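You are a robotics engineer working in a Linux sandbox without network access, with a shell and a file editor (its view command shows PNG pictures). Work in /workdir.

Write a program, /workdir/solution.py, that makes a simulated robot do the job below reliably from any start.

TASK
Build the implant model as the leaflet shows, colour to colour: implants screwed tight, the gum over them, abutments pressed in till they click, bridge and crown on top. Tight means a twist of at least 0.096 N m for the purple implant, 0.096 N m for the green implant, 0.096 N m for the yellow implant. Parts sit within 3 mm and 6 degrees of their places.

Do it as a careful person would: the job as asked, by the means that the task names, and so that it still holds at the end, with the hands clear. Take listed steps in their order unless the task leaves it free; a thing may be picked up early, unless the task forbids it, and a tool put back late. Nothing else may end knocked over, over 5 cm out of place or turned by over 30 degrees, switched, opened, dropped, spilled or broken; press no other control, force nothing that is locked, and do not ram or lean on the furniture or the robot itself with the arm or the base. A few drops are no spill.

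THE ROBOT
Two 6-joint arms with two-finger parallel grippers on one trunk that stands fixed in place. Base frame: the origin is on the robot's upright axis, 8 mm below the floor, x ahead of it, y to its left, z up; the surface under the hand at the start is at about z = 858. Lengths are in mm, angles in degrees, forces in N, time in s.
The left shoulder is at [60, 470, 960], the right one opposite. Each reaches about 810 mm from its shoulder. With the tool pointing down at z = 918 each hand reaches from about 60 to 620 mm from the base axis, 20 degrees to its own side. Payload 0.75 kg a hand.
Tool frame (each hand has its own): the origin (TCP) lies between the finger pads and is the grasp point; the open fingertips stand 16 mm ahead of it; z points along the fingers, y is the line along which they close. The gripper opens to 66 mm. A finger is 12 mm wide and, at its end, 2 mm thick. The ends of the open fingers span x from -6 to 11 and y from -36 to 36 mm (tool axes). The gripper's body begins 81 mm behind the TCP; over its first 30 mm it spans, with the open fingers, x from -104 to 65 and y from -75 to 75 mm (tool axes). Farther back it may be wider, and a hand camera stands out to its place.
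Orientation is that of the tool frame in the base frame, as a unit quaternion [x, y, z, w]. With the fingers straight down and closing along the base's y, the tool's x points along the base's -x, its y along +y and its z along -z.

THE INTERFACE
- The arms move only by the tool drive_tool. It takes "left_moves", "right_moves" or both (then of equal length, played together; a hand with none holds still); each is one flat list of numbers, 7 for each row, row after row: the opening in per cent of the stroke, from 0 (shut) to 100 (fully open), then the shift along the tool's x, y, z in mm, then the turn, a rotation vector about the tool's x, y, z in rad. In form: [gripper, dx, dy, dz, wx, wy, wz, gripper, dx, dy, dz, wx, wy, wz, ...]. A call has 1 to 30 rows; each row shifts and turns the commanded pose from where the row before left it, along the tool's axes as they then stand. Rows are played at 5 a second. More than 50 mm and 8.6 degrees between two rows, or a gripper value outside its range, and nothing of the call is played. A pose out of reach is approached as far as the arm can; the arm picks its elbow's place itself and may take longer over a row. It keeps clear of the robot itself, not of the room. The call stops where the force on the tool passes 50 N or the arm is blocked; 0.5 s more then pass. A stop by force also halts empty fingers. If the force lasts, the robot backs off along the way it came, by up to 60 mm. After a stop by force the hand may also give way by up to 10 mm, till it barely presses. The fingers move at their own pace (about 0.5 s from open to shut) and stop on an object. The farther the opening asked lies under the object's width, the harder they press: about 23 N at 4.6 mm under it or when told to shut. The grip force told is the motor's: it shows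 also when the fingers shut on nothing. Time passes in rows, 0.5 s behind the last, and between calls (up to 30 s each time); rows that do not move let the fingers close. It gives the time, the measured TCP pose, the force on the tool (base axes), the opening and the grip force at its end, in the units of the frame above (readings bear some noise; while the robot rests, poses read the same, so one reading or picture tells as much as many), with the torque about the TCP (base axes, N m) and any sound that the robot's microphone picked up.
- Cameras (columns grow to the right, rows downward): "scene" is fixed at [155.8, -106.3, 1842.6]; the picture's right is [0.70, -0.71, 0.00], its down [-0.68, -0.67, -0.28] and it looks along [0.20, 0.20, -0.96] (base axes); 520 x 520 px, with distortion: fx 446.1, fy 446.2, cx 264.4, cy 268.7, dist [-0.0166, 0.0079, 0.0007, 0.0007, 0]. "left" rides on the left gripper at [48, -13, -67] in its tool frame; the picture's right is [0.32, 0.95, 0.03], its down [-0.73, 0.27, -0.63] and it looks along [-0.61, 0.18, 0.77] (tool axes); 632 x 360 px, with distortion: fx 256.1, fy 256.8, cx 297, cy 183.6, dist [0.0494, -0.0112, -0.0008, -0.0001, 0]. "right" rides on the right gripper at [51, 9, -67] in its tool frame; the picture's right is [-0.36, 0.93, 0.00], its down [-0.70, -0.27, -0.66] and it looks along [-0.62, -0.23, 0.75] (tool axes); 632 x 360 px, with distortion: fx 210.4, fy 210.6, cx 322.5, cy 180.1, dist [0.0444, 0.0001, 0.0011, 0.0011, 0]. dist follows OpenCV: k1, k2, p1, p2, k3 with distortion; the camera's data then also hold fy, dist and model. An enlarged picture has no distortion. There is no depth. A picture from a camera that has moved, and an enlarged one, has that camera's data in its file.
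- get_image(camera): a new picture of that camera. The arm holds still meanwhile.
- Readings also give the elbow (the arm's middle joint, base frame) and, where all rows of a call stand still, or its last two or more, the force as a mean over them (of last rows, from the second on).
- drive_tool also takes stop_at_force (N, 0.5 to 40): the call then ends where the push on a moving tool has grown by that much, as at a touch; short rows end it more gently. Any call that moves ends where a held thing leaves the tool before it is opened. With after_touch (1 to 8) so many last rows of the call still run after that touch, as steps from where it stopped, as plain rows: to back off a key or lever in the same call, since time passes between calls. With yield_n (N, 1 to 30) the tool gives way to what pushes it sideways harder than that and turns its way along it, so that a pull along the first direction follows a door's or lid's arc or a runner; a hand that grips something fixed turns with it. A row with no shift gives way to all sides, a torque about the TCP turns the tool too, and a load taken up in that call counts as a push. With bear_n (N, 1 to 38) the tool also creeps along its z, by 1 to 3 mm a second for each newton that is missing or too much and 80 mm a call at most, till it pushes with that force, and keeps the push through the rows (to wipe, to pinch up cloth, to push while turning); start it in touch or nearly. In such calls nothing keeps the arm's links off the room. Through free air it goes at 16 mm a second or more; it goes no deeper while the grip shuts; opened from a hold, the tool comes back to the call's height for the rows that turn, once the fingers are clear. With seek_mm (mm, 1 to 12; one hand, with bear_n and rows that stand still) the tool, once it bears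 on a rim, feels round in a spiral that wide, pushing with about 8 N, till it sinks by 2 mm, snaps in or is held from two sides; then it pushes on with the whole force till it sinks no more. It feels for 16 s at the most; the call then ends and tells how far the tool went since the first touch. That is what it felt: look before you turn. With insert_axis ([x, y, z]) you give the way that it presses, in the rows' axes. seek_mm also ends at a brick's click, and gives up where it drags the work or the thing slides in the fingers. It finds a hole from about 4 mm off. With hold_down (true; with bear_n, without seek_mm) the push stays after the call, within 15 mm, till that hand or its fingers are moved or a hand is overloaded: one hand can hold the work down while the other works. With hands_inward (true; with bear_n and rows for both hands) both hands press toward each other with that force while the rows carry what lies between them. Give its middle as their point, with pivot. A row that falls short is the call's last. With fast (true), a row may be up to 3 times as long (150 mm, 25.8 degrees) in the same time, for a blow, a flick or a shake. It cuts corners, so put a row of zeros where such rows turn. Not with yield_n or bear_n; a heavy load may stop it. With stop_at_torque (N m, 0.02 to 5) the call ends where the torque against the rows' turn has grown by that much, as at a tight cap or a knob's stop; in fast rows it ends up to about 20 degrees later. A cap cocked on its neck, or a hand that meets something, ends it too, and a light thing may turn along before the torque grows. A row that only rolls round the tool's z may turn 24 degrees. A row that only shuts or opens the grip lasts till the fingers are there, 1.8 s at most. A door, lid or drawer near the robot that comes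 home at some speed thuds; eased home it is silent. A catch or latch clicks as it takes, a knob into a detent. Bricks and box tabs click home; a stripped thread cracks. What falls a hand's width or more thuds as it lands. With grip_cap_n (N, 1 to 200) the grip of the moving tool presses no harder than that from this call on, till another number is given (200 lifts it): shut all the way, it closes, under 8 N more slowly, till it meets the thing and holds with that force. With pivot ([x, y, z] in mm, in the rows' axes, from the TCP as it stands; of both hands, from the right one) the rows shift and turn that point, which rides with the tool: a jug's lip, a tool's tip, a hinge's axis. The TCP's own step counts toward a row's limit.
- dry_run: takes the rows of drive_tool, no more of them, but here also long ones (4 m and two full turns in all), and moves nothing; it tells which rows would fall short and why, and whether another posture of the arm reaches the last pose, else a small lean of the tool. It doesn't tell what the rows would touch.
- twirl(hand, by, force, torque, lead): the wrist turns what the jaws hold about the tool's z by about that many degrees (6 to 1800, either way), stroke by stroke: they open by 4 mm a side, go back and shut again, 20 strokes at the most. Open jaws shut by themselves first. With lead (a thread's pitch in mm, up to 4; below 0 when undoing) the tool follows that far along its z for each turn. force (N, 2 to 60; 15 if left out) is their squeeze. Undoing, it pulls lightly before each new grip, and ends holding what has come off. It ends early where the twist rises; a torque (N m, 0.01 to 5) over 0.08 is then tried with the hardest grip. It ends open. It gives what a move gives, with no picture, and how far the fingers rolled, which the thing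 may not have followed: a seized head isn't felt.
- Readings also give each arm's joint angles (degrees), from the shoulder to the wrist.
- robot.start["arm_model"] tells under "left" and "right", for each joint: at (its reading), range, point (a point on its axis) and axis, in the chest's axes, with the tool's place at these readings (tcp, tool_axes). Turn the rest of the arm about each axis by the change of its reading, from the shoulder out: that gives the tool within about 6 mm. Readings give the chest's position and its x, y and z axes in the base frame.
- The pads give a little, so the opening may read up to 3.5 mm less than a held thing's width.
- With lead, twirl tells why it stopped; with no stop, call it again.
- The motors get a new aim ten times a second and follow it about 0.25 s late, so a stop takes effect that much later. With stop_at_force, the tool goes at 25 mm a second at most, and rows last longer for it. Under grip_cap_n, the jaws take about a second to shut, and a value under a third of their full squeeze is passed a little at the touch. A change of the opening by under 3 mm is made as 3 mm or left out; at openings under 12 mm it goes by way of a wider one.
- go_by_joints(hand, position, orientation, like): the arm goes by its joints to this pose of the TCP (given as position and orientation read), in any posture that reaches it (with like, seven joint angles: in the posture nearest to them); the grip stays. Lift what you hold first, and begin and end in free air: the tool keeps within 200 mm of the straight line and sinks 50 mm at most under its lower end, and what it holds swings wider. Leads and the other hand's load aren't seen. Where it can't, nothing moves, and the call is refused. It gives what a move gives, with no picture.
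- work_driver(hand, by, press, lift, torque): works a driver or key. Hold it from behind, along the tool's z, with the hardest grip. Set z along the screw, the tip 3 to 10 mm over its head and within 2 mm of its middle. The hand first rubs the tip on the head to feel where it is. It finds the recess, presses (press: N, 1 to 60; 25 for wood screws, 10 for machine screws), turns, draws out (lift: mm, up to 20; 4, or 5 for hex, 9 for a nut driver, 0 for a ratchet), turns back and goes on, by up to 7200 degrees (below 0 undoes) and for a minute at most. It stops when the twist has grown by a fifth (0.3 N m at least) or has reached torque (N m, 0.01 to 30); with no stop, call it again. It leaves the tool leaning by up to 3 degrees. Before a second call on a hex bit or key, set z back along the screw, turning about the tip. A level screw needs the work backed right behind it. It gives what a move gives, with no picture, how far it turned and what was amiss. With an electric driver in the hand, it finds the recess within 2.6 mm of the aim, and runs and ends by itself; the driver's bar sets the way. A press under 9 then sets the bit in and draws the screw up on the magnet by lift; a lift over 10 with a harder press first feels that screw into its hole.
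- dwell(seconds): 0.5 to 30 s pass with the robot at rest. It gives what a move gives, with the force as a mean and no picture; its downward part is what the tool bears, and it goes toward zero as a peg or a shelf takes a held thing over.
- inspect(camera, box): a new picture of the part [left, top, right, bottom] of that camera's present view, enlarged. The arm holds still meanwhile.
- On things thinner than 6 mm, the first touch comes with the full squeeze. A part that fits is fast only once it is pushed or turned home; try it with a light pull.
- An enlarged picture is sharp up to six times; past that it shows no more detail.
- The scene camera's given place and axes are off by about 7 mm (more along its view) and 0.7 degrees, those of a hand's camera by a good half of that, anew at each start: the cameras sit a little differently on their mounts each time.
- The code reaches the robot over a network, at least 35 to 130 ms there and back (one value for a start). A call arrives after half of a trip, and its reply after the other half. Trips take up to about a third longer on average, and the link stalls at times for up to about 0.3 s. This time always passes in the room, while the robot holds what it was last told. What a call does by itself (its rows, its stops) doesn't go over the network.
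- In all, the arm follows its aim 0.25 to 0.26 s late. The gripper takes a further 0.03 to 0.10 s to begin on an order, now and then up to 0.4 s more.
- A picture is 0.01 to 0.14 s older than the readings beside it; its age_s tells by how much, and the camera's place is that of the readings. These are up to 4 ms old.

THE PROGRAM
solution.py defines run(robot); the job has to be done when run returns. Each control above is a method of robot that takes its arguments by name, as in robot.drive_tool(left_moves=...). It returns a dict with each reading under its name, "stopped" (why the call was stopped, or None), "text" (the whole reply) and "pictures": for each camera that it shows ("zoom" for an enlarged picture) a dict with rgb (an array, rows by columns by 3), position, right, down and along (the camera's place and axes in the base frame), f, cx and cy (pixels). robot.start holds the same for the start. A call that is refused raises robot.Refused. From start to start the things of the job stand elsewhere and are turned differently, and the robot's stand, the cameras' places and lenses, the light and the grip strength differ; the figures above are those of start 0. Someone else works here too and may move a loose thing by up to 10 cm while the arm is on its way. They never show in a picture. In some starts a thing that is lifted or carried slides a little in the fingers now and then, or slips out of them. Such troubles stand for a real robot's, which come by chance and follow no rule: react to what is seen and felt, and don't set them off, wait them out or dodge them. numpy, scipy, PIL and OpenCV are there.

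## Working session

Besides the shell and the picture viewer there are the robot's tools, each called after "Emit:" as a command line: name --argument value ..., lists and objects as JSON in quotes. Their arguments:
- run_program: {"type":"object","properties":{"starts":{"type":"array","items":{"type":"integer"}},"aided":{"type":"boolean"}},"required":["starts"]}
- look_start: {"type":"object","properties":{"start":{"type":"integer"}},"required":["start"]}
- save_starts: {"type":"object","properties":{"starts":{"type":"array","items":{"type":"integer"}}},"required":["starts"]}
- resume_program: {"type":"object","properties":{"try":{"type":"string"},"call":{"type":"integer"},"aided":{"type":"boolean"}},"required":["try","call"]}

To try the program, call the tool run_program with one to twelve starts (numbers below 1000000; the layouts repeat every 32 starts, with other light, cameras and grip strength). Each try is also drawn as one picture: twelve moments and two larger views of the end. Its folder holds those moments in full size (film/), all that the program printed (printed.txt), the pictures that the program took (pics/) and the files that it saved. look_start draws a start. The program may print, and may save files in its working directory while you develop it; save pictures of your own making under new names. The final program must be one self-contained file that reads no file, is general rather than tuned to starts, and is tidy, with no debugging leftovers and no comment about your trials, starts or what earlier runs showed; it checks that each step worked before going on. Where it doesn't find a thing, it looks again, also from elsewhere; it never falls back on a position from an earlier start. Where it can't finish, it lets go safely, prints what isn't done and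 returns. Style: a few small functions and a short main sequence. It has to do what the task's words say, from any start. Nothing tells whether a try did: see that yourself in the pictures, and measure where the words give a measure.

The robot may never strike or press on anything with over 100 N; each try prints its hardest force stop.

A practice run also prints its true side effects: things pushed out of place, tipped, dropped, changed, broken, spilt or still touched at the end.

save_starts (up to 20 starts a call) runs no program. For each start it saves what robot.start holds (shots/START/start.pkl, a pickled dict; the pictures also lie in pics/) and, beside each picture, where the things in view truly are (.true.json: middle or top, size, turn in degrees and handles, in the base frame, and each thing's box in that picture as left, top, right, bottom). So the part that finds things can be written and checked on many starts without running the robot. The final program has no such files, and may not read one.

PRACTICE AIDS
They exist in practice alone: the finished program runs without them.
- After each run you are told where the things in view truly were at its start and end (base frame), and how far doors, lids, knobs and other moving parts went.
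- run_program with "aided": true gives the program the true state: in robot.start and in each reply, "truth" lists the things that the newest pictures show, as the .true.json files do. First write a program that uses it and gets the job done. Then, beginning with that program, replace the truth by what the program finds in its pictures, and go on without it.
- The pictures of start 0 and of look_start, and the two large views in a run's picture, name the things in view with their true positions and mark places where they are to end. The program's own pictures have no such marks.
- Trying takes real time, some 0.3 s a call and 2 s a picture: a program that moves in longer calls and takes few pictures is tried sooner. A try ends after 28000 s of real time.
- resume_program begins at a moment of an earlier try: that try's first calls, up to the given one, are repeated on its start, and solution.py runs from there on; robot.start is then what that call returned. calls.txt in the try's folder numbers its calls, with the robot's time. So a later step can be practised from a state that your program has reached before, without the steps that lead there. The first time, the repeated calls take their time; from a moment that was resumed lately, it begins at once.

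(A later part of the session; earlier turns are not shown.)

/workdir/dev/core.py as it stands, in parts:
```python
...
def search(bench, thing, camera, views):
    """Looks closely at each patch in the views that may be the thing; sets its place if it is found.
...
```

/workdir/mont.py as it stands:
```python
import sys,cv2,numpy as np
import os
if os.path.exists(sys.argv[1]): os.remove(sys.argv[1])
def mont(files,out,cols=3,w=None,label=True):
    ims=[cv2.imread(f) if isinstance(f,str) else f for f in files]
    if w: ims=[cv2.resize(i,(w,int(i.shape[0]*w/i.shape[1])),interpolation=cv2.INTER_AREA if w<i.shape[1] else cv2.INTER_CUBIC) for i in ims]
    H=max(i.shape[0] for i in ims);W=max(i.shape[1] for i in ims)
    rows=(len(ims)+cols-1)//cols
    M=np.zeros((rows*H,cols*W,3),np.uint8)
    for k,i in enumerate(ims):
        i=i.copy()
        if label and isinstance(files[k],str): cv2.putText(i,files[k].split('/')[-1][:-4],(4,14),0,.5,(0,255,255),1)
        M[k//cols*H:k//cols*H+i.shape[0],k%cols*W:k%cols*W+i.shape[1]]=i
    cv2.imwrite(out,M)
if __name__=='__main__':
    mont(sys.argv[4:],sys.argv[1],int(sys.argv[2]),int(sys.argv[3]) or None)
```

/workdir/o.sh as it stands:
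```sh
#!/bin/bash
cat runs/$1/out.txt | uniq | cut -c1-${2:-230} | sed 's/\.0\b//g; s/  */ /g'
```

Emit:
run_program --starts '[80,84,73,96,97,98,99,101,102,104,106,109]' --aided true

```text
start 80: the program ran to its end; ended at 1279 s after 764 calls; force stops 0; side effects: none; picture: runs/040_start80/film.png
truly, at the start (base frame, mm): gum mask middle [459.0, -318.0, 853.0], turned -16.0 degrees; single crown middle [465.0, 367.0, 861.0], turned -122.0 degrees; dental bridge middle [347.0, 178.0, 861.0], turned -10.0 degrees; purple implant middle [415.0, 107.0, 872.0], turned 17.0 degrees; green implant middle [486.0, 231.0, 856.0], turned -177.0 degrees; yellow implant middle [389.0, 278.0, 855.0], turned 66.0 degrees; green abutment middle [441.0, -178.0, 855.0], turned 93.0 degrees; yellow abutment middle [512.0, -247.0, 855.0], turned -1.0 degrees; purple abutment middle [450.0, -129.0, 860.0], turned -129.0 degrees; jawbone model middle [369.0, -63.0, 873.0], turned -97.0 degrees; abutment stand middle [369.0, -227.0, 855.0], turned -92.0 degrees; implant stand middle [416.0, 107.0, 863.0], turned -90.0 degrees; end lamp lower arm middle [632.0, -185.0, 1123.0], turned to 0.0 degrees (shut -30.0, open 30.0); end lamp swivel middle [600.0, -206.0, 891.0], turned to 0.0 degrees (shut -70.0, open 70.0); implant model leaflet middle [622.0, 32.0, 969.0], turned -93.0 degrees
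truly, at the end (base frame, mm): gum mask middle [364.0, -65.0, 907.0], turned -94.0 degrees; single crown middle [368.0, -5.0, 932.0], turned -93.0 degrees; dental bridge middle [363.0, -84.0, 932.0], turned 86.0 degrees; purple implant middle [365.0, -45.0, 892.0], turned 80.0 degrees; green implant middle [360.0, -124.0, 892.0], turned -133.0 degrees; yellow implant middle [368.0, -5.0, 892.0], turned -124.0 degrees; green abutment middle [360.0, -124.0, 919.0], turned -179.0 degrees; abutment stand middle [369.0, -227.0, 855.0], turned -92.0 degrees; jawbone model middle [364.0, -65.0, 873.0], turned -94.0 degrees; implant stand middle [415.0, 107.0, 863.0], turned -90.0 degrees
truly, parts that move: end lamp lower arm turns from -30 (shut) to 30 (open) degrees: 0 at the start, 0 to 0 on the way, 0 at the end; end lamp swivel turns from -70 (shut) to 70 (open) degrees: 0 at the start, 0 to 0 on the way, 0 at the end; teaching lamp lower arm turns from -30 (shut) to 30 (open) degrees: 0 at the start, 0 to 0 on the way, 0 at the end; syringe screw plunger turns from 0 (shut) to 360 (open) degrees: -0 at the start, -0 to -0 on the way, -0 at the end; syringe screw plunger turns from 0 (shut) to 360 (open) degrees: -0 at the start, -0 to -0 on the way, -0 at the end; syringe screw plunger turns from 0 (shut) to 360 (open) degrees: -0 at the start, -0 to -0 on the way, -0 at the end; syringe screw plunger turns from 0 (shut) to 360 (open) degrees: -0 at the start, -0 to -0 on the way, -0 at the end; syringe screw plunger turns from 0 (shut) to 360 (open) degrees: -0 at the start, -0 to -0 on the way, -0 at the end
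VERDICT OK False

start 84: the program ran to its end; ended at 1626 s after 1070 calls; force stops 0; side effects: none; picture: runs/040_start84/film.png
truly, at the start (base frame, mm): gum mask middle [508.0, -283.0, 863.0], turned 11.0 degrees; single crown middle [306.0, 334.0, 872.0], turned 52.0 degrees; dental bridge middle [411.0, 238.0, 872.0], turned 7.0 degrees; purple implant middle [489.0, 78.0, 867.0], turned -136.0 degrees; green implant middle [429.0, 385.0, 867.0], turned -86.0 degrees; yellow implant middle [495.0, 29.0, 866.0], turned -121.0 degrees; green abutment middle [426.0, -230.0, 866.0], turned -52.0 degrees; yellow abutment middle [522.0, -178.0, 866.0], turned 145.0 degrees; purple abutment middle [567.0, -273.0, 869.0], turned 177.0 degrees; abutment stand middle [419.0, -191.0, 866.0], turned -87.0 degrees; implant stand middle [421.0, 133.0, 874.0], turned -87.0 degrees; jawbone model middle [419.0, -36.0, 884.0], turned -84.0 degrees; end lamp lower arm middle [705.0, -120.0, 1133.0], turned to 0.0 degrees (shut -30.0, open 30.0); end lamp swivel middle [676.0, -145.0, 902.0], turned to 0.0 degrees (shut -70.0, open 70.0); implant model leaflet middle [677.0, 106.0, 985.0], turned -95.0 degrees
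truly, at the end (base frame, mm): gum mask middle [420.0, -36.0, 920.0], turned -84.0 degrees; single crown middle [413.0, 26.0, 947.0], turned -84.0 degrees; dental bridge middle [422.0, -57.0, 947.0], turned 95.0 degrees; purple implant middle [417.0, -15.0, 905.0], turned 11.0 degrees; yellow implant middle [413.0, 26.0, 905.0], turned 8.0 degrees; green abutment middle [425.0, -99.0, 933.0], turned -90.0 degrees; abutment stand middle [394.0, -189.0, 866.0], turned -87.0 degrees; implant stand middle [421.0, 133.0, 874.0], turned -87.0 degrees; jawbone model middle [419.0, -36.0, 884.0], turned -84.0 degrees
truly, parts that move: end lamp lower arm turns from -30 (shut) to 30 (open) degrees: 0 at the start, 0 to 0 on the way, 0 at the end; end lamp swivel turns from -70 (shut) to 70 (open) degrees: 0 at the start, 0 to 0 on the way, 0 at the end; syringe screw plunger turns from 0 (shut) to 360 (open) degrees: 0 at the start, 0 to 0 on the way, 0 at the end; syringe screw plunger turns from 0 (shut) to 360 (open) degrees: 0 at the start, 0 to 0 on the way, 0 at the end; syringe screw plunger turns from 0 (shut) to 360 (open) degrees: 0 at the start, 0 to 0 on the way, 0 at the end; teaching lamp swivel turns from -70 (shut) to 70 (open) degrees: -0 at the start, -0 to -0 on the way, -0 at the end
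VERDICT OK False

start 73: the program ran to its end; ended at 1465 s after 912 calls; force stops 0; side effects: none; picture: runs/040_start73/film.png
truly, at the start (base frame, mm): gum mask middle [376.0, -290.0, 855.0], turned -9.0 degrees; single crown middle [501.0, 162.0, 863.0], turned 143.0 degrees; dental bridge middle [506.0, 310.0, 863.0], turned 151.0 degrees; purple implant middle [446.0, 233.0, 858.0], turned -77.0 degrees; green implant middle [525.0, -100.0, 858.0], turned -28.0 degrees; yellow implant middle [389.0, 82.0, 857.0], turned 112.0 degrees; green abutment middle [548.0, 20.0, 857.0], turned -168.0 degrees; yellow abutment middle [344.0, -116.0, 857.0], turned -40.0 degrees; purple abutment middle [319.0, -278.0, 861.0], turned 96.0 degrees; abutment stand middle [412.0, -224.0, 871.0], turned -137.0 degrees; jawbone model middle [429.0, -60.0, 875.0], turned -101.0 degrees; implant stand middle [476.0, 99.0, 865.0], turned -101.0 degrees; end lamp lower arm middle [678.0, -223.0, 1125.0], turned to 0.0 degrees (shut -30.0, open 30.0); end lamp swivel middle [644.0, -238.0, 893.0], turned to 0.0 degrees (shut -70.0, open 70.0)
truly, at the end (base frame, mm): gum mask middle [419.0, -67.0, 909.0], turned -99.0 degrees; single crown middle [429.0, -6.0, 934.0], turned -98.0 degrees; dental bridge middle [417.0, -86.0, 934.0], turned 81.0 degrees; yellow implant middle [429.0, -6.0, 895.0], turned 141.0 degrees; green abutment middle [410.0, -126.0, 922.0], turned 130.0 degrees; yellow abutment middle [429.0, -6.0, 922.0], turned 14.0 degrees; abutment stand middle [412.0, -224.0, 871.0], turned -137.0 degrees; jawbone model middle [420.0, -66.0, 875.0], turned -99.0 degrees
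truly, parts that move: end lamp lower arm turns from -30 (shut) to 30 (open) degrees: 0 at the start, 0 to 0 on the way, 0 at the end; end lamp swivel turns from -70 (shut) to 70 (open) degrees: 0 at the start, 0 to 0 on the way, 0 at the end; syringe screw plunger turns from 0 (shut) to 360 (open) degrees: 0 at the start, 0 to 0 on the way, 0 at the end; syringe screw plunger turns from 0 (shut) to 360 (open) degrees: -0 at the start, -0 to -0 on the way, -0 at the end; syringe screw plunger turns from 0 (shut) to 360 (open) degrees: 0 at the start, 0 to 0 on the way, 0 at the end; syringe screw plunger turns from 0 (shut) to 360 (open) degrees: -0 at the start, -0 to -0 on the way, -0 at the end; teaching lamp lower arm turns from -30 (shut) to 30 (open) degrees: 0 at the start, 0 to 0 on the way, 0 at the end; teaching lamp swivel turns from -70 (shut) to 70 (open) degrees: -0 at the start, -0 to -0 on the way, -0 at the end
VERDICT OK False

start 96: the program ran to its end; ended at 1184 s after 766 calls; force stops 0; side effects: none; picture: runs/040_start96/film.png
truly, at the start (base frame, mm): gum mask middle [390.0, -209.0, 865.0], turned -19.0 degrees; single crown middle [539.0, 391.0, 873.0], turned 174.0 degrees; dental bridge middle [458.0, 295.0, 873.0], turned 167.0 degrees; purple implant middle [557.0, 318.0, 868.0], turned 172.0 degrees; green implant middle [456.0, 406.0, 868.0], turned -39.0 degrees; yellow implant middle [509.0, -89.0, 868.0], turned -151.0 degrees; green abutment middle [502.0, -33.0, 867.0], turned -89.0 degrees; yellow abutment middle [543.0, -182.0, 867.0], turned -31.0 degrees; purple abutment middle [529.0, -278.0, 867.0], turned -95.0 degrees; abutment stand middle [409.0, -140.0, 867.0], turned -101.0 degrees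; implant stand middle [477.0, 196.0, 880.0], turned 64.0 degrees; jawbone model middle [423.0, 24.0, 885.0], turned -101.0 degrees; end lamp lower arm middle [675.0, -139.0, 1135.0], turned to 0.0 degrees (shut -30.0, open 30.0); end lamp swivel middle [641.0, -155.0, 904.0], turned to 0.0 degrees (shut -70.0, open 70.0)
truly, at the end (base frame, mm): gum mask middle [414.0, 26.0, 918.0], turned -99.0 degrees; single crown middle [424.0, 84.0, 942.0], turned -99.0 degrees; dental bridge middle [411.0, 8.0, 942.0], turned -99.0 degrees; purple implant middle [417.0, 46.0, 904.0], turned -112.0 degrees; yellow abutment middle [424.0, 85.0, 930.0], turned 45.0 degrees; abutment stand middle [409.0, -140.0, 867.0], turned -101.0 degrees; jawbone model middle [414.0, 27.0, 885.0], turned -99.0 degrees; implant stand middle [477.0, 196.0, 880.0], turned 64.0 degrees
truly, parts that move: end lamp lower arm turns from -30 (shut) to 30 (open) degrees: 0 at the start, 0 to 0 on the way, 0 at the end; end lamp swivel turns from -70 (shut) to 70 (open) degrees: 0 at the start, 0 to 0 on the way, 0 at the end; syringe screw plunger turns from 0 (shut) to 360 (open) degrees: 0 at the start, 0 to 0 on the way, 0 at the end; syringe screw plunger turns from 0 (shut) to 360 (open) degrees: 0 at the start, 0 to 0 on the way, 0 at the end; teaching lamp lower arm turns from -30 (shut) to 30 (open) degrees: 0 at the start, 0 to 0 on the way, 0 at the end; syringe screw plunger turns from 0 (shut) to 360 (open) degrees: 0 at the start, 0 to 0 on the way, 0 at the end; teaching lamp swivel turns from -70 (shut) to 70 (open) degrees: -0 at the start, -0 to -0 on the way, -0 at the end; syringe screw plunger turns from 0 (shut) to 360 (open) degrees: 0 at the start, 0 to 0 on the way,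 0 at the end
VERDICT OK False

start 97: the program ran to its end; ended at 1409 s after 883 calls; force stops 0; side effects: none; picture: runs/040_start97/film.png
truly, at the start (base frame, mm): gum mask middle [354.0, -387.0, 865.0], turned -18.0 degrees; single crown middle [405.0, 127.0, 874.0], turned -45.0 degrees; dental bridge middle [409.0, 293.0, 874.0], turned 14.0 degrees; purple implant middle [274.0, 133.0, 868.0], turned -89.0 degrees; green implant middle [332.0, 123.0, 868.0], turned 95.0 degrees; yellow implant middle [468.0, 164.0, 867.0], turned -29.0 degrees; green abutment middle [381.0, -356.0, 867.0], turned -138.0 degrees; yellow abutment middle [472.0, -69.0, 867.0], turned 42.0 degrees; purple abutment middle [298.0, -370.0, 877.0], turned 165.0 degrees; abutment stand middle [382.0, -305.0, 867.0], turned -93.0 degrees; teaching lamp lower arm middle [671.0, 526.0, 1119.0], turned to 0.0 degrees (shut -30.0, open 30.0); end lamp lower arm middle [626.0, -268.0, 1135.0], turned to 0.0 degrees (shut -30.0, open 30.0); jawbone model middle [353.0, -148.0, 885.0], turned -92.0 degrees; teaching lamp swivel middle [618.0, 505.0, 903.0], turned to -0.0 degrees (shut -70.0, open 70.0); end lamp swivel middle [594.0, -288.0, 903.0], turned to 0.0 degrees (shut -70.0, open 70.0); syringe screw plunger middle [739.0, 437.0, 948.0], turned to -0.0 degrees (shut 0.0, open 360.0)
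truly, at the end (base frame, mm): gum mask middle [348.0, -148.0, 920.0], turned -92.0 degrees; single crown middle [351.0, -87.0, 945.0], turned -92.0 degrees; dental bridge middle [348.0, -169.0, 945.0], turned -92.0 degrees; yellow implant middle [351.0, -87.0, 905.0], turned 139.0 degrees; jawbone model middle [349.0, -148.0, 885.0], turned -92.0 degrees; abutment stand middle [382.0, -305.0, 867.0], turned -93.0 degrees; implant stand middle [372.0, 24.0, 875.0], turned -89.0 degrees
truly, parts that move: teaching lamp lower arm turns from -30 (shut) to 30 (open) degrees: 0 at the start, 0 to 0 on the way, 0 at the end; end lamp lower arm turns from -30 (shut) to 30 (open) degrees: 0 at the start, 0 to 0 on the way, 0 at the end; teaching lamp swivel turns from -70 (shut) to 70 (open) degrees: -0 at the start, -0 to -0 on the way, -0 at the end; end lamp swivel turns from -70 (shut) to 70 (open) degrees: 0 at the start, 0 to 0 on the way, 0 at the end; syringe screw plunger turns from 0 (shut) to 360 (open) degrees: -0 at the start, -0 to -0 on the way, -0 at the end; syringe screw plunger turns from 0 (shut) to 360 (open) degrees: -0 at the start, -0 to -0 on the way, -0 at the end; syringe screw plunger turns from 0 (shut) to 360 (open) degrees: -0 at the start, -0 to -0 on the way, -0 at the end; syringe screw plunger turns from 0 (shut) to 360 (open) degrees: 0 at the start, 0 to 0 on the way, 0 at the end
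VERDICT OK False

start 98: the program ran to its end; ended at 1274 s after 834 calls; force stops 0; side effects: none; picture: runs/040_start98/film.png
truly, at the start (base frame, mm): gum mask middle [508.0, -304.0, 864.0], turned -167.0 degrees; single crown middle [536.0, 131.0, 873.0], turned -135.0 degrees; dental bridge middle [382.0, 352.0, 873.0], turned 172.0 degrees; purple implant middle [469.0, 99.0, 867.0], turned 50.0 degrees; green implant middle [413.0, 200.0, 868.0], turned -121.0 degrees; yellow implant middle [391.0, 299.0, 867.0], turned -26.0 degrees; green abutment middle [345.0, -260.0, 866.0], turned 147.0 degrees; yellow abutment middle [522.0, 78.0, 871.0], turned 35.0 degrees; purple abutment middle [467.0, 27.0, 867.0], turned -148.0 degrees; implant stand middle [379.0, 116.0, 874.0], turned -93.0 degrees; jawbone model middle [385.0, -45.0, 884.0], turned -102.0 degrees; abutment stand middle [387.0, -197.0, 880.0], turned -121.0 degrees; end lamp lower arm middle [649.0, -173.0, 1135.0], turned to 0.0 degrees (shut -30.0, open 30.0); end lamp swivel middle [616.0, -191.0, 903.0], turned to 0.0 degrees (shut -70.0, open 70.0); implant model leaflet middle [671.0, 106.0, 983.0], turned -97.0 degrees
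truly, at the end (base frame, mm): gum mask middle [377.0, -35.0, 917.0], turned -98.0 degrees; single crown middle [385.0, 24.0, 942.0], turned 82.0 degrees; dental bridge middle [375.0, -53.0, 942.0], turned -98.0 degrees; purple implant middle [380.0, -15.0, 903.0], turned -124.0 degrees; green implant middle [370.0, -92.0, 903.0], turned -141.0 degrees; yellow implant middle [385.0, 24.0, 903.0], turned -127.0 degrees; yellow abutment middle [385.0, 24.0, 929.0], turned -94.0 degrees; purple abutment middle [380.0, -15.0, 929.0], turned -31.0 degrees; implant stand middle [354.0, 117.0, 874.0], turned -93.0 degrees; abutment stand middle [387.0, -197.0, 880.0], turned -121.0 degrees; jawbone model middle [377.0, -34.0, 884.0], turned -97.0 degrees
truly, parts that move: end lamp lower arm turns from -30 (shut) to 30 (open) degrees: 0 at the start, 0 to 0 on the way, 0 at the end; end lamp swivel turns from -70 (shut) to 70 (open) degrees: 0 at the start, 0 to 0 on the way, 0 at the end; teaching lamp lower arm turns from -30 (shut) to 30 (open) degrees: 0 at the start, 0 to 0 on the way, 0 at the end; teaching lamp swivel turns from -70 (shut) to 70 (open) degrees: -0 at the start, -0 to -0 on the way, -0 at the end; syringe screw plunger turns from 0 (shut) to 360 (open) degrees: -0 at the start, -0 to -0 on the way, -0 at the end; syringe screw plunger turns from 0 (shut) to 360 (open) degrees: 0 at the start, 0 to 0 on the way, 0 at the end; syringe screw plunger turns from 0 (shut) to 360 (open) degrees: -0 at the start, -0 to -0 on the way, -0 at the end; syringe screw plunger turns from 0 (shut) to 360 (open) degrees: -0 at the start, -0 to -0 on the way, -0 at the end
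VERDICT OK False

start 99: the program ran to its end; ended at 1361 s after 830 calls; force stops 0; side effects: none; picture: runs/040_start99/film.png
truly, at the start (base frame, mm): gum mask middle [464.0, -271.0, 861.0], turned 5.0 degrees; single crown middle [481.0, 76.0, 870.0], turned -143.0 degrees; dental bridge middle [316.0, 306.0, 870.0], turned 81.0 degrees; purple implant middle [431.0, 277.0, 864.0], turned 105.0 degrees; green implant middle [482.0, 214.0, 865.0], turned -47.0 degrees; yellow implant middle [333.0, 126.0, 881.0], turned -157.0 degrees; green abutment middle [321.0, -158.0, 863.0], turned 148.0 degrees; yellow abutment middle [452.0, -64.0, 863.0], turned -35.0 degrees; purple abutment middle [502.0, -180.0, 868.0], turned -177.0 degrees; implant stand middle [384.0, 138.0, 871.0], turned -79.0 degrees; jawbone model middle [387.0, -13.0, 881.0], turned -84.0 degrees; abutment stand middle [427.0, -177.0, 864.0], turned -65.0 degrees; implant model leaflet middle [632.0, 168.0, 983.0], turned -78.0 degrees; end lamp lower arm middle [674.0, -94.0, 1132.0], turned to 0.0 degrees (shut -30.0, open 30.0); end lamp swivel middle [646.0, -119.0, 900.0], turned to 0.0 degrees (shut -70.0, open 70.0)
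truly, at the end (base frame, mm): gum mask middle [382.0, -10.0, 915.0], turned -83.0 degrees; single crown middle [374.0, 49.0, 939.0], turned 97.0 degrees; dental bridge middle [384.0, -29.0, 939.0], turned -83.0 degrees; purple implant middle [379.0, 10.0, 900.0], turned -104.0 degrees; green implant middle [389.0, -68.0, 900.0], turned -131.0 degrees; yellow implant middle [374.0, 49.0, 900.0], turned -78.0 degrees; green abutment middle [389.0, -68.0, 927.0], turned -123.0 degrees; implant stand middle [384.0, 138.0, 871.0], turned -79.0 degrees; abutment stand middle [414.0, -156.0, 864.0], turned -65.0 degrees; jawbone model middle [381.0, -9.0, 881.0], turned -83.0 degrees
truly, parts that move: end lamp lower arm turns from -30 (shut) to 30 (open) degrees: 0 at the start, 0 to 0 on the way, 0 at the end; end lamp swivel turns from -70 (shut) to 70 (open) degrees: 0 at the start, 0 to 0 on the way, 0 at the end; teaching lamp lower arm turns from -30 (shut) to 30 (open) degrees: 0 at the start, 0 to 0 on the way, 0 at the end; syringe screw plunger turns from 0 (shut) to 360 (open) degrees: -0 at the start, -0 to -0 on the way, -0 at the end; syringe screw plunger turns from 0 (shut) to 360 (open) degrees: 0 at the start, 0 to 0 on the way, 0 at the end; syringe screw plunger turns from 0 (shut) to 360 (open) degrees: 0 at the start, 0 to 0 on the way, 0 at the end; syringe screw plunger turns from 0 (shut) to 360 (open) degrees: 0 at the start, 0 to 0 on the way, 0 at the end; syringe screw plunger turns from 0 (shut) to 360 (open) degrees: 0 at the start, 0 to 0 on the way, 0 at the end
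VERDICT OK False

start 101: the program ran to its end; ended at 1393 s after 915 calls; force stops 0; side effects: none; picture: runs/040_start101/film.png
truly, at the start (base frame, mm): gum mask middle [508.0, -274.0, 860.0], turned 13.0 degrees; single crown middle [460.0, 287.0, 869.0], turned 103.0 degrees; dental bridge middle [398.0, 211.0, 869.0], turned -5.0 degrees; purple implant middle [400.0, 80.0, 863.0], turned 41.0 degrees; green implant middle [356.0, 280.0, 864.0], turned 80.0 degrees; yellow implant middle [454.0, 359.0, 863.0], turned 45.0 degrees; green abutment middle [395.0, -281.0, 862.0], turned 110.0 degrees; yellow abutment middle [478.0, -217.0, 866.0], turned -61.0 degrees; purple abutment middle [604.0, -67.0, 862.0], turned 131.0 degrees; implant stand middle [406.0, 129.0, 870.0], turned -75.0 degrees; abutment stand middle [496.0, -177.0, 863.0], turned -73.0 degrees; jawbone model middle [451.0, -35.0, 880.0], turned -80.0 degrees; implant model leaflet middle [662.0, 147.0, 978.0], turned -88.0 degrees; end lamp lower arm middle [741.0, -99.0, 1131.0], turned to 0.0 degrees (shut -30.0, open 30.0); end lamp swivel middle [715.0, -126.0, 899.0], turned to 0.0 degrees (shut -70.0, open 70.0)
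truly, at the end (base frame, mm): gum mask middle [447.0, -35.0, 914.0], turned -81.0 degrees; single crown middle [437.0, 23.0, 938.0], turned -83.0 degrees; dental bridge middle [449.0, -54.0, 938.0], turned -81.0 degrees; purple implant middle [443.0, -15.0, 899.0], turned -161.0 degrees; green implant middle [455.0, -93.0, 899.0], turned 107.0 degrees; green abutment middle [455.0, -93.0, 925.0], turned 147.0 degrees; purple abutment middle [443.0, -15.0, 925.0], turned -26.0 degrees; implant stand middle [406.0, 155.0, 870.0], turned -75.0 degrees; jawbone model middle [446.0, -35.0, 880.0], turned -81.0 degrees
truly, parts that move: end lamp lower arm turns from -30 (shut) to 30 (open) degrees: 0 at the start, 0 to 0 on the way, 0 at the end; end lamp swivel turns from -70 (shut) to 70 (open) degrees: 0 at the start, 0 to 0 on the way, 0 at the end; teaching lamp lower arm turns from -30 (shut) to 30 (open) degrees: 0 at the start, 0 to 0 on the way, 0 at the end; syringe screw plunger turns from 0 (shut) to 360 (open) degrees: 0 at the start, 0 to 0 on the way, 0 at the end; syringe screw plunger turns from 0 (shut) to 360 (open) degrees: 0 at the start, 0 to 0 on the way, 0 at the end; syringe screw plunger turns from 0 (shut) to 360 (open) degrees: 0 at the start, 0 to 0 on the way, 0 at the end; syringe screw plunger turns from 0 (shut) to 360 (open) degrees: 0 at the start, 0 to 0 on the way, 0 at the end; syringe screw plunger turns from 0 (shut) to 360 (open) degrees: 0 at the start, 0 to 0 on the way, 0 at the end
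VERDICT OK False

start 102: the program ran to its end; ended at 1207 s after 697 calls; force stops 0; side effects: none; picture: runs/040_start102/film.png
truly, at the start (base frame, mm): gum mask middle [401.0, -402.0, 850.0], turned -24.0 degrees; single crown middle [530.0, 107.0, 859.0], turned 94.0 degrees; dental bridge middle [486.0, 244.0, 859.0], turned -126.0 degrees; purple implant middle [397.0, 7.0, 853.0], turned -36.0 degrees; green implant middle [561.0, -250.0, 854.0], turned -137.0 degrees; yellow implant middle [436.0, 135.0, 853.0], turned -22.0 degrees; green abutment middle [328.0, -245.0, 852.0], turned -145.0 degrees; yellow abutment middle [416.0, -339.0, 852.0], turned -164.0 degrees; purple abutment middle [524.0, -148.0, 853.0], turned -76.0 degrees; implant stand middle [493.0, 29.0, 861.0], turned -112.0 degrees; abutment stand middle [426.0, -292.0, 853.0], turned -92.0 degrees; jawbone model middle [439.0, -130.0, 871.0], turned -100.0 degrees; end lamp lower arm middle [691.0, -288.0, 1120.0], turned to 0.0 degrees (shut -30.0, open 30.0); end lamp swivel middle [657.0, -304.0, 888.0], turned to 0.0 degrees (shut -70.0, open 70.0); implant model leaflet middle [712.0, -13.0, 972.0], turned -94.0 degrees
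truly, at the end (base frame, mm): gum mask middle [437.0, -131.0, 907.0], turned -100.0 degrees; single crown middle [448.0, -69.0, 933.0], turned 80.0 degrees; dental bridge middle [434.0, -150.0, 933.0], turned 80.0 degrees; purple implant middle [441.0, -109.0, 891.0], turned 51.0 degrees; yellow implant middle [448.0, -69.0, 891.0], turned -23.0 degrees; green abutment middle [427.0, -191.0, 919.0], turned 160.0 degrees; jawbone model middle [438.0, -130.0, 871.0], turned -100.0 degrees; abutment stand middle [426.0, -292.0, 853.0], turned -92.0 degrees
truly, parts that move: end lamp lower arm turns from -30 (shut) to 30 (open) degrees: 0 at the start, 0 to 0 on the way, 0 at the end; end lamp swivel turns from -70 (shut) to 70 (open) degrees: 0 at the start, 0 to 0 on the way, 0 at the end; syringe screw plunger turns from 0 (shut) to 360 (open) degrees: 0 at the start, 0 to 0 on the way, 0 at the end; syringe screw plunger turns from 0 (shut) to 360 (open) degrees: 0 at the start, 0 to 0 on the way, 0 at the end; syringe screw plunger turns from 0 (shut) to 360 (open) degrees: -0 at the start, -0 to -0 on the way, -0 at the end; syringe screw plunger turns from 0 (shut) to 360 (open) degrees: 0 at the start, 0 to 0 on the way, 0 at the end; teaching lamp lower arm turns from -30 (shut) to 30 (open) degrees: 0 at the start, 0 to 0 on the way, 0 at the end; teaching lamp swivel turns from -70 (shut) to 70 (open) degrees: -0 at the start, -0 to -0 on the way, -0 at the end
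VERDICT OK False

start 104: the program ran to its end; ended at 1769 s after 1196 calls; force stops 0; side effects: none; picture: runs/040_start104/film.png
truly, at the start (base frame, mm): gum mask middle [597.0, -315.0, 849.0], turned -170.0 degrees; single crown middle [467.0, 213.0, 858.0], turned -25.0 degrees; dental bridge middle [561.0, 291.0, 858.0], turned -71.0 degrees; purple implant middle [409.0, 241.0, 852.0], turned 112.0 degrees; green implant middle [407.0, -22.0, 852.0], turned -154.0 degrees; yellow implant middle [422.0, -75.0, 852.0], turned 83.0 degrees; green abutment middle [634.0, -250.0, 851.0], turned -130.0 degrees; yellow abutment middle [610.0, -57.0, 856.0], turned 0.0 degrees; purple abutment middle [478.0, -213.0, 851.0], turned -55.0 degrees; abutment stand middle [534.0, -248.0, 851.0], turned -82.0 degrees; implant stand middle [486.0, 84.0, 859.0], turned -87.0 degrees; jawbone model middle [498.0, -85.0, 870.0], turned -84.0 degrees; end lamp lower arm middle [785.0, -160.0, 1119.0], turned to 0.0 degrees (shut -30.0, open 30.0)
truly, at the end (base frame, mm): gum mask middle [495.0, -86.0, 906.0], turned -83.0 degrees; single crown middle [488.0, -23.0, 932.0], turned -84.0 degrees; dental bridge middle [497.0, -106.0, 932.0], turned -83.0 degrees; purple implant middle [493.0, -65.0, 890.0], turned -47.0 degrees; green implant middle [503.0, -148.0, 890.0], turned 95.0 degrees; yellow abutment middle [488.0, -23.0, 919.0], turned 98.0 degrees
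truly, parts that move: end lamp lower arm turns from -30 (shut) to 30 (open) degrees: 0 at the start, 0 to 0 on the way, 0 at the end; end lamp swivel turns from -70 (shut) to 70 (open) degrees: 0 at the start, 0 to 0 on the way, 0 at the end; syringe screw plunger turns from 0 (shut) to 360 (open) degrees: 0 at the start, 0 to 0 on the way, 0 at the end; syringe screw plunger turns from 0 (shut) to 360 (open) degrees: -0 at the start, -0 to -0 on the way, -0 at the end; syringe screw plunger turns from 0 (shut) to 360 (open) degrees: 0 at the start, 0 to 0 on the way, 0 at the end; syringe screw plunger turns from 0 (shut) to 360 (open) degrees: 0 at the start, 0 to 0 on the way, 0 at the end; syringe screw plunger turns from 0 (shut) to 360 (open) degrees: 0 at the start, 0 to 0 on the way, 0 at the end; syringe screw plunger turns from 0 (shut) to 360 (open) degrees: 0 at the start, 0 to 0 on the way, 0 at the end
VERDICT OK False

start 106: the program ran to its end; ended at 1044 s after 662 calls; force stops 0; side effects: none; picture: runs/040_start106/film.png
truly, at the start (base frame, mm): gum mask middle [390.0, -242.0, 864.0], turned -13.0 degrees; single crown middle [433.0, 348.0, 872.0], turned 22.0 degrees; dental bridge middle [341.0, 282.0, 872.0], turned 178.0 degrees; purple implant middle [464.0, 289.0, 867.0], turned 112.0 degrees; green implant middle [454.0, 83.0, 867.0], turned -146.0 degrees; yellow implant middle [320.0, 337.0, 866.0], turned -118.0 degrees; green abutment middle [526.0, -127.0, 865.0], turned 11.0 degrees; yellow abutment middle [474.0, -228.0, 871.0], turned -98.0 degrees; purple abutment middle [415.0, -195.0, 871.0], turned 173.0 degrees; jawbone model middle [360.0, 35.0, 884.0], turned -93.0 degrees; implant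 stand middle [388.0, 204.0, 874.0], turned -85.0 degrees; abutment stand middle [443.0, -155.0, 866.0], turned -110.0 degrees; end lamp lower arm middle [634.0, -84.0, 1134.0], turned to 0.0 degrees (shut -30.0, open 30.0); end lamp swivel middle [603.0, -105.0, 902.0], turned to 0.0 degrees (shut -70.0, open 70.0); implant model leaflet middle [612.0, 223.0, 986.0], turned -90.0 degrees
truly, at the end (base frame, mm): gum mask middle [355.0, 41.0, 918.0], turned -96.0 degrees; single crown middle [361.0, 101.0, 944.0], turned -97.0 degrees; dental bridge middle [353.0, 21.0, 944.0], turned -96.0 degrees; purple implant middle [357.0, 61.0, 904.0], turned -40.0 degrees; green implant middle [349.0, -20.0, 904.0], turned -40.0 degrees; yellow implant middle [361.0, 101.0, 904.0], turned -83.0 degrees; yellow abutment middle [361.0, 101.0, 931.0], turned 177.0 degrees; purple abutment middle [357.0, 61.0, 931.0], turned -66.0 degrees; jawbone model middle [355.0, 41.0, 884.0], turned -96.0 degrees; implant stand middle [388.0, 204.0, 874.0], turned -85.0 degrees; abutment stand middle [443.0, -155.0, 866.0], turned -110.0 degrees
truly, parts that move: end lamp lower arm turns from -30 (shut) to 30 (open) degrees: 0 at the start, 0 to 0 on the way, 0 at the end; end lamp swivel turns from -70 (shut) to 70 (open) degrees: 0 at the start, 0 to 0 on the way, 0 at the end; teaching lamp lower arm turns from -30 (shut) to 30 (open) degrees: 0 at the start, 0 to 0 on the way, 0 at the end; teaching lamp swivel turns from -70 (shut) to 70 (open) degrees: -0 at the start, -0 to -0 on the way, -0 at the end; syringe screw plunger turns from 0 (shut) to 360 (open) degrees: 0 at the start, 0 to 0 on the way, 0 at the end; syringe screw plunger turns from 0 (shut) to 360 (open)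 degrees: 0 at the start, 0 to 0 on the way, 0 at the end; syringe screw plunger turns from 0 (shut) to 360 (open) degrees: -0 at the start, -0 to -0 on the way, -0 at the end; syringe screw plunger turns from 0 (shut) to 360 (open) degrees: 0 at the start, 0 to 0 on the way, 0 at the end
VERDICT OK False

start 109: the program ran to its end; ended at 1478 s after 923 calls; force stops 0; side effects: none; picture: runs/040_start109/film.png
truly, at the start (base frame, mm): gum mask middle [392.0, -259.0, 861.0], turned -27.0 degrees; single crown middle [431.0, 268.0, 870.0], turned -147.0 degrees; dental bridge middle [550.0, -9.0, 870.0], turned -110.0 degrees; purple implant middle [442.0, 211.0, 864.0], turned -20.0 degrees; green implant middle [547.0, 315.0, 864.0], turned -25.0 degrees; yellow implant middle [498.0, 377.0, 864.0], turned 115.0 degrees; green abutment middle [361.0, 47.0, 863.0], turned -114.0 degrees; yellow abutment middle [493.0, -215.0, 863.0], turned -137.0 degrees; purple abutment middle [525.0, -89.0, 868.0], turned 18.0 degrees; jawbone model middle [438.0, -6.0, 881.0], turned -101.0 degrees; implant stand middle [493.0, 157.0, 877.0], turned -156.0 degrees; abutment stand middle [453.0, -177.0, 864.0], turned -94.0 degrees; end lamp lower arm middle [686.0, -167.0, 1132.0], turned to 0.0 degrees (shut -30.0, open 30.0); end lamp swivel middle [651.0, -182.0, 900.0], turned to 0.0 degrees (shut -70.0, open 70.0)
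truly, at the end (base frame, mm): gum mask middle [433.0, -3.0, 914.0], turned -98.0 degrees; single crown middle [442.0, 56.0, 938.0], turned 81.0 degrees; dental bridge middle [431.0, -22.0, 938.0], turned -99.0 degrees; purple implant middle [436.0, 17.0, 900.0], turned -60.0 degrees; green implant middle [424.0, -60.0, 900.0], turned -51.0 degrees; yellow implant middle [442.0, 56.0, 900.0], turned -1.0 degrees; green abutment middle [424.0, -60.0, 926.0], turned -172.0 degrees; jawbone model middle [433.0, -2.0, 881.0], turned -99.0 degrees; abutment stand middle [470.0, -147.0, 864.0], turned -94.0 degrees
truly, parts that move: end lamp lower arm turns from -30 (shut) to 30 (open) degrees: 0 at the start, 0 to 0 on the way, 0 at the end; end lamp swivel turns from -70 (shut) to 70 (open) degrees: 0 at the start, 0 to 0 on the way, 0 at the end; teaching lamp lower arm turns from -30 (shut) to 30 (open) degrees: 0 at the start, 0 to 0 on the way, 0 at the end; syringe screw plunger turns from 0 (shut) to 360 (open) degrees: 0 at the start, 0 to 0 on the way, 0 at the end; syringe screw plunger turns from 0 (shut) to 360 (open) degrees: 0 at the start, 0 to 0 on the way, 0 at the end; teaching lamp swivel turns from -70 (shut) to 70 (open) degrees: -0 at the start, -0 to -0 on the way, -0 at the end; syringe screw plunger turns from 0 (shut) to 360 (open) degrees: 0 at the start, 0 to 0 on the way, 0 at the end
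VERDICT OK False
```

```bash
cd /workdir; cat s.sh; ./s.sh 040_start104 040_start84 040_start109 | cut -c1-190 | head -120
```

```text
#!/bin/bash
# short digest of a run: only the unusual lines, repeats folded
for r in "$@"; do echo "== $r"; ./o.sh $r 150 | grep -v -e SNAPSHOT -e ' V ' -e '\] grasp' -e '^ *= ' -e pressed -e 'insert -> True' -e 'tighten(' -e 'tighten -> True' -e 'plan \[' -e 'press(.*True' -e longest -e 'sits(.*True' -e '^ *tw ' -e 'heard: snap$' -e 'stops so far' -e 'lamp scene' -e '^scale' -e 'insert(' -e 'set_down(' -e 'check_hold(' -e 'search(.*\(left\|right\)' -e 'commanded pose is now' | sed -e 's/^\[\([0-9]*\) [0-9]*s\] mount(\(.\)[a-z]* \(.\).*/@\1\2\3/' -e 's/^\[\([0-9]*\) [0-9]*s\] mount(\(.*\))/@\1\2/' -e 's/ [0-9]*s\]/]/' -e 's/ -> False/!/' -e 's/\(yellow\|purple\|green\) \(i\|a\)[a-z]*/\1\2/' -e 's/\(visit\|descend\|take_up\|plan_aside\)(\([a-z]*\).*\(.\)$/\1(\2)\3/'| python -c "
import sys,re
last=None;out=''
for l in sys.stdin:
    l=l.strip();k=re.sub(r'[-\d.]+','',l)
    if k==last: out+='+';continue
    last=k;out+=('\n' if l[0]=='@' and len(out.split('\n')[-1])>40 else ' ')+l
print('\n'.join(x[:900] for x in out.split('\n')))"; done
== 040_start104
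 @86yi sits [ 0.4 -0.5 -16.6] t0.5/84 h88.8
@402pi sits [ -1.2 0.1 -16.6] t2.1/23 h19
@694gi sits [ 0.2 -0.3 -16.6] t0.6/129 h141.7
@895gum sits [ 0.5 -0.7 -0.2] t0.5/-133 h-0.2
@922ya @978pa [983] plan_aside(low))+ @1047ga
@1106bridge sits [-2.4 0.5 16.1] t1.4/88 h0.2
@1140crown sits [-1.5 0.8 17.5] t1.4/95 h179.2 VERDICT OK False real 3005.650085926056
== 040_start84
 @92yi sits [ -0.5 0.5 -16.6] t0.2/68 h86.9
@336pi sits [ -0.9 0.4 -16.4] t0.1/51 h101.8
@593gi sits [ -0.3 -0.4 -16.1] t0.5/45 h39.8
@784gum sits [-0.2 0.7 -0.2] t0.1/-45 h0.2
@834ya [839] plan_aside(low))+ [903] press(right yellowa 45)!
@920pa @948ga @999bridge sits [ 0.1 -0.1 16.1] t0.6/-45 h179.8
@1027crown sits [-0.1 -0.2 16.6] t1.5/-15 h-179.4 VERDICT OK False real 2601.2764132022858
== 040_start109
 [6] search(jaw scene ())! @92yi sits [ -0.5 -0.2 -18.7] t0.5/-40 h100.8
@210pi sits [ 0. -1.1 -18.5] t1.3/113 h33.7
@406gi sits [ -0.7 -0.7 -19.2] t0.6/80 h59.1
@543gum sits [ 0.5 -0.4 -0.4] t0.4/97 h-0.1
@572ya [577] plan_aside(low))+ @642pa [658] hold 0.76 [ 0. -0. 1. -0. 20. -0.]
@702ga [721] descend(right)! [724] take_up(greena)! [761] glimpse(left jaw)! [775] press(left greena 45)!++ [816] glimpse(left jaw)!++ [820] visit(left)! insert!
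@857bridge sits [-0.7 1. 15.6] t0.3/-170 h179.8
@892crown sits [-0.3 0.2 16.2] t1.2/25 h-179.3 VERDICT OK False real 2466.490390062332
```

```bash
cd /workdir && grep -l crack runs/0[2-4]*/out.txt; grep -h -o "heard: [a-z, ]*" runs/03[4-9]*/out.txt runs/04*/out.txt | sort | uniq -c; awk 'length>120{print FILENAME": "FNR": "length}' src/*.py; python - <<'EOF'
import re,glob
src=open('/workdir/dev/core.py').read()
for n in re.findall(r'def (\w+)',src)+re.findall(r'\b([A-Z_]{3,})\b',src):
    if len(re.findall(r'\b%s\b'%n,src))<2: print('unused',n)
EOF
grep -c "search(jaw" runs/03[49]*/out.txt runs/040*/out.txt | grep -v ":0"; grep -h "^scale" runs/03[49]*/out.txt runs/040*/out.txt | cut -c7-11 | sort | tr '\n' ' '; cat sub.py; cat exp/chaos_tail.py
```

```text
      2 heard: pop
    110 heard: snap
src/60_bench.py: 134: 121
src/70_plan.py: 96: 121
unused run
unused MORPH_OPEN
unused INTER_LINEAR
unused BORDER_REPLICATE
unused INTER_AREA
unused TM_CCORR
unused TCP
runs/039_start79/out.txt:1
runs/040_start109/out.txt:1
0.921 0.922 0.923 0.924 0.924 0.925 0.925 0.928 0.928 0.929 0.929 0.930 0.931 0.933 0.933 0.937 0.940 0.941 0.942 0.943 0.946 0.953 0.956 0.957 0.959 0.959 0.963 0.968 0.978 0.981 0.983 0.983 0.992 0.992 0.996 0.997 import glob
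def sub(a,b):
    hits=[f for f in glob.glob('/workdir/src/*.py')+['/workdir/dev/hooks.py'] if a in open(f).read()]
    assert len(hits)==1,(len(hits),a)
    s=open(hits[0]).read();assert s.count(a)==1,(s.count(a),a);open(hits[0],'w').write(s.replace(a,b))
def redef(name,new):
    "replace a def (top-level or method) by new text"
    import re
    hits=[(f,m) for f in glob.glob('/workdir/src/*.py') for m in re.finditer(r'^( *)def %s\('%name,open(f).read(),re.M)]
    ind=len(new)-len(new.lstrip(' '))
    if new: hits=[h for h in hits if len(h[1][1])==ind]
    assert len(hits)==1,(len(hits),name)
    f,m=hits[0];s=open(f).read();e=re.compile(r'\n+(?= {0,%d}[^ \n])|\n+\Z'%len(m[1])).search(s,m.end())
    open(f,'w').write(s[:m.start()]+(new.rstrip('\n')+s[e.start():] if new else s[e.end():]))

DROPPED={};RNG=None;CHANCE=dict(implant=.3,abutment=.45,gum=.9,bridge=.9,crown=.9)
_ga=Spy.__getattr__
def ga(s,name):
    f=_ga(s,name)
    if name!='drive_tool': return f
    def g(**k):
        global RNG
        key=[n for n in k if n.endswith('_moves')][0];arm=B.arms[key[0]=='r'];rows=np.reshape(k[key],(-1,7))
        if RNG is None: RNG=np.random.default_rng(int(abs(s.start['left_position'][0])*10)+SEED)
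        if arm.held and arm.held.kind!='stand' and len(rows)>6 and arm.held not in DROPPED and sys._getframe(3).f_code.co_name=='travel' and RNG.random()<.7:
            DROPPED[arm.held]=1
            if RNG.random()<CHANCE[arm.held.kind]:
                i=RNG.integers(0,min(len(rows)-2,22));rows[i:,0]=min(100,(arm.width+14)/.66);rows=np.vstack([rows,np.zeros((4,7))])[:30];rows[i+3:,0]=0
                print('  CHAOS drop',arm.held.name,SPY.n+1,sys._getframe(3).f_code.co_name,'row',i,'of',len(rows));k[key]=rows.ravel().tolist()
                return f(**k)
        return f(**k)
    return g
Spy.__getattr__=ga
GONE=[];_sw=sweep
def sweep(b,t): return t not in GONE and _sw(b,t)
_mount=mount
def mount(b,p):
    need={'abutment':[p.colour+' implant'],'bridge':['purple abutment','green abutment'],'crown':['yellow abutment']}.get(p.kind,[])
    if any(b.things[n].level is None for n in need): return print('SKIP',p.name)
    try: _mount(b,p)
    except Trouble as e:
        put_away(b)
        if 'not found' in str(e): p.place=None;GONE.append(p)
```

```bash
cd /workdir && ./o.sh 040_start109 170 | sed -n '/^\[702/,/^\[857/p' | head -70; ls runs/040_start109/fits | head -5
```

```text
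[702 1133s] mount(green abutment)
 = green abutment [350.4 60.8 866.2] t102.7/-65 h124.4 | err [ 0. 1.8 -5.9] true [361, 47, 863] 103 -114
SNAPSHOT 707
 [707] plan [350.4 60.8 866.2] t102.7/-65 h124.4 (<-3.9 right [359. 36. 871.] t20 o27 w13> <-1 right [ 366. -253. 872.] t13 o27 w13>) stage 3.0s
 [709] plan [349.9 59.6 864.6] t101.6/-64 h121 (<-2 right [359. 34. 869.] t24 o27 w13> <-6.9 right [411. -64. 936.] t83 o21 w13>) GOAL 2.1s
 [721 1167s] descend(right [359.2 34.1 869.4] t155.7/77 h117.8 24.00 1.00) -> False
 [724 1172s] take_up(green abutment <-2 right [359. 34. 869.] t24 o27 w13>) -> False
 = green abutment [349.9 59.6 864.6] t101.6/-64 h121 | err [-0.4 0.5 -7.2] true [361, 47, 863] 103 -114
SNAPSHOT 729
 [729] plan [349.9 59.6 864.6] t101.6/-64 h121 (<-3 left [355. 49. 871.] t3 o34 w20> <-3 left [488. 296. 872.] t2 o34 w20>) stage 6.6s
 [732] plan [351.5 61.5 865.2] t101.8/-65 h120.7 (<-1 left [357. 50. 871.] t3 o34 w20> <-3 left [520. 245. 872.] t2 o34 w20>) stage 5.4s
 [739] grasp [12.7 0.6 5.7] t75.4/180 h-1 18.7
 [739 1200s] set_down(<-3 left [520. 245. 872.] t2 o34 w20>)
 [741] grasp [12.6 0.7 5.9] t75.5/-180 h-1 18.7
 = green abutment [516.8 233. 864.5] t103/68 h-108.6 | err [-1. 0.3 -8.1] true [527, 243, 863] 103 18
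SNAPSHOT 749
 [749] plan [516.8 233. 864.5] t103/68 h-108.6 (<-0.3 left [527. 259. 867.] t28 o27 w13> <-4.7 left [412. -58. 938.] t75 o21 w13>) GOAL 1.4s
 [751] plan [516.8 232.9 864.3] t102.7/68 h-105.4 (<1.7 left [527. 259. 867.] t28 o27 w13> <-4.7 left [412. -58. 938.] t75 o21 w13>) GOAL 1.7s
 [759] grasp [22.9 0.5 15.5] t104.7/-180 h-174.8 11.6
 [759 1238s] insert(green abutment <-4.7 left [412. -58. 938.] t75 o21 w13>)
 [761 1245s] glimpse(left jaw) -> False
 [765] grasp [22.9 0.6 15.6] t104.9/-180 h-174.7 11.6
 [775 1262s] press(left green abutment 45) -> False
 pressed 45 775 tool [411.2 -60.6 944.3] t104.7/4 h-175 lag [ 0.1 1.1 0.8 -1.5 -1. -0.5] w 11.6 F [-1.8, -6.8, 17.3] [0.17, -0.1, 0.48] [ 0.5 0.9 11.4] t0.5/-61 
 [781] grasp [22.9 0.7 15.5] t104.8/-180 h-174.5 11.6
 [795 1286s] press(left green abutment 45) -> False
 pressed 45 795 tool [410.2 -60.9 944.5] t104.3/3 h-173 lag [ 0. 1.2 0.7 -1.4 -0.8 -0.3] w 11.6 F [-5.9, 8.7, 16.4] [0.13, -0.15, 0.14] [ 0.2 1.1 11.1] t0.6/-93 
 [801] grasp [22.9 0.7 15.4] t104.6/-180 h-174.2 11.6
 [812 1308s] press(left green abutment 45) -> False
 pressed 45 812 tool [410.6 -60.7 944.1] t103.7/4 h-175.7 lag [ 0.1 1.2 0.5 -1.7 -0.9 -0.3] w 11.6 F [-5.7, 19.4, 17.1] [-0.03, -0.06, -0.25] [-0.8 1.9 10.7] t1.2/-
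 [816 1313s] glimpse(left jaw) -> False
 [818 1315s] glimpse(left jaw) -> False
 [820 1316s] glimpse(left jaw) -> False
 [820 1316s] visit(left jaw [ -74. 51.6 52.8 79.3 74.1 -105.2]) -> False
 insert -> False
 [820 1316s] set_down(<-0.3 left [568. 230. 868.] t28 o27 w13>)
 [823] grasp [22.9 0.7 15.5] t104.3/-180 h-173.9 11.6
 = green abutment [574.1 207. 864.5] t102.2/104 h-68.2 | err [ 1. 2.7 -8. ] true [576, 218, 863] 103 55
SNAPSHOT 831
 [831] plan [574.1 207. 864.5] t102.2/104 h-68.2 (<-0.3 left [567. 234. 867.] t27 o27 w13> <-4.8 left [410. -59. 939.] t75 o21 w13>) GOAL 1.1s
 [833] plan [573.8 207.2 864.4] t102.6/104 h-54.6 (<1.7 left [567. 234. 867.] t28 o27 w13> <-4.8 left [410. -59. 939.] t75 o21 w13>) GOAL 1.1s
 [842] grasp [23.7 0.6 16.1] t104.7/-180 h-162.3 11.6
 [842 1357s] insert(green abutment <-4.8 left [410. -59. 939.] t75 o21 w13>)
 [846] grasp [23.6 0.7 16.2] t105/-180 h-162.6 11.6
 <854 drive_tool> heard: snap
 [854 1378s] press(left green abutment 45) -> True
 pressed 45 854 tool [410.1 -57.8 937.7] t105/-7 h172.5 lag [-0.1 1.7 0.7 -2.4 -1.3 0.2] w 11.6 F [-1.6, -3, 20.6] [0.17, -0.5, 0.42] [0.7 0.1 3.9] t0.6/14 h87.
 insert -> True
[857 1383s] mount(bridge)
0006_jaw.jpg
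0010_jaw.jpg
0011_jaw.jpg
0013_jaw.jpg
0015_jaw.jpg
```

```bash
cd /workdir && python mont.py tmp/m.png 3 420 runs/040_start109/fits/{0006,0761,0763,0816,0818,0820}_jaw.jpg
```

```text
(no output)
```

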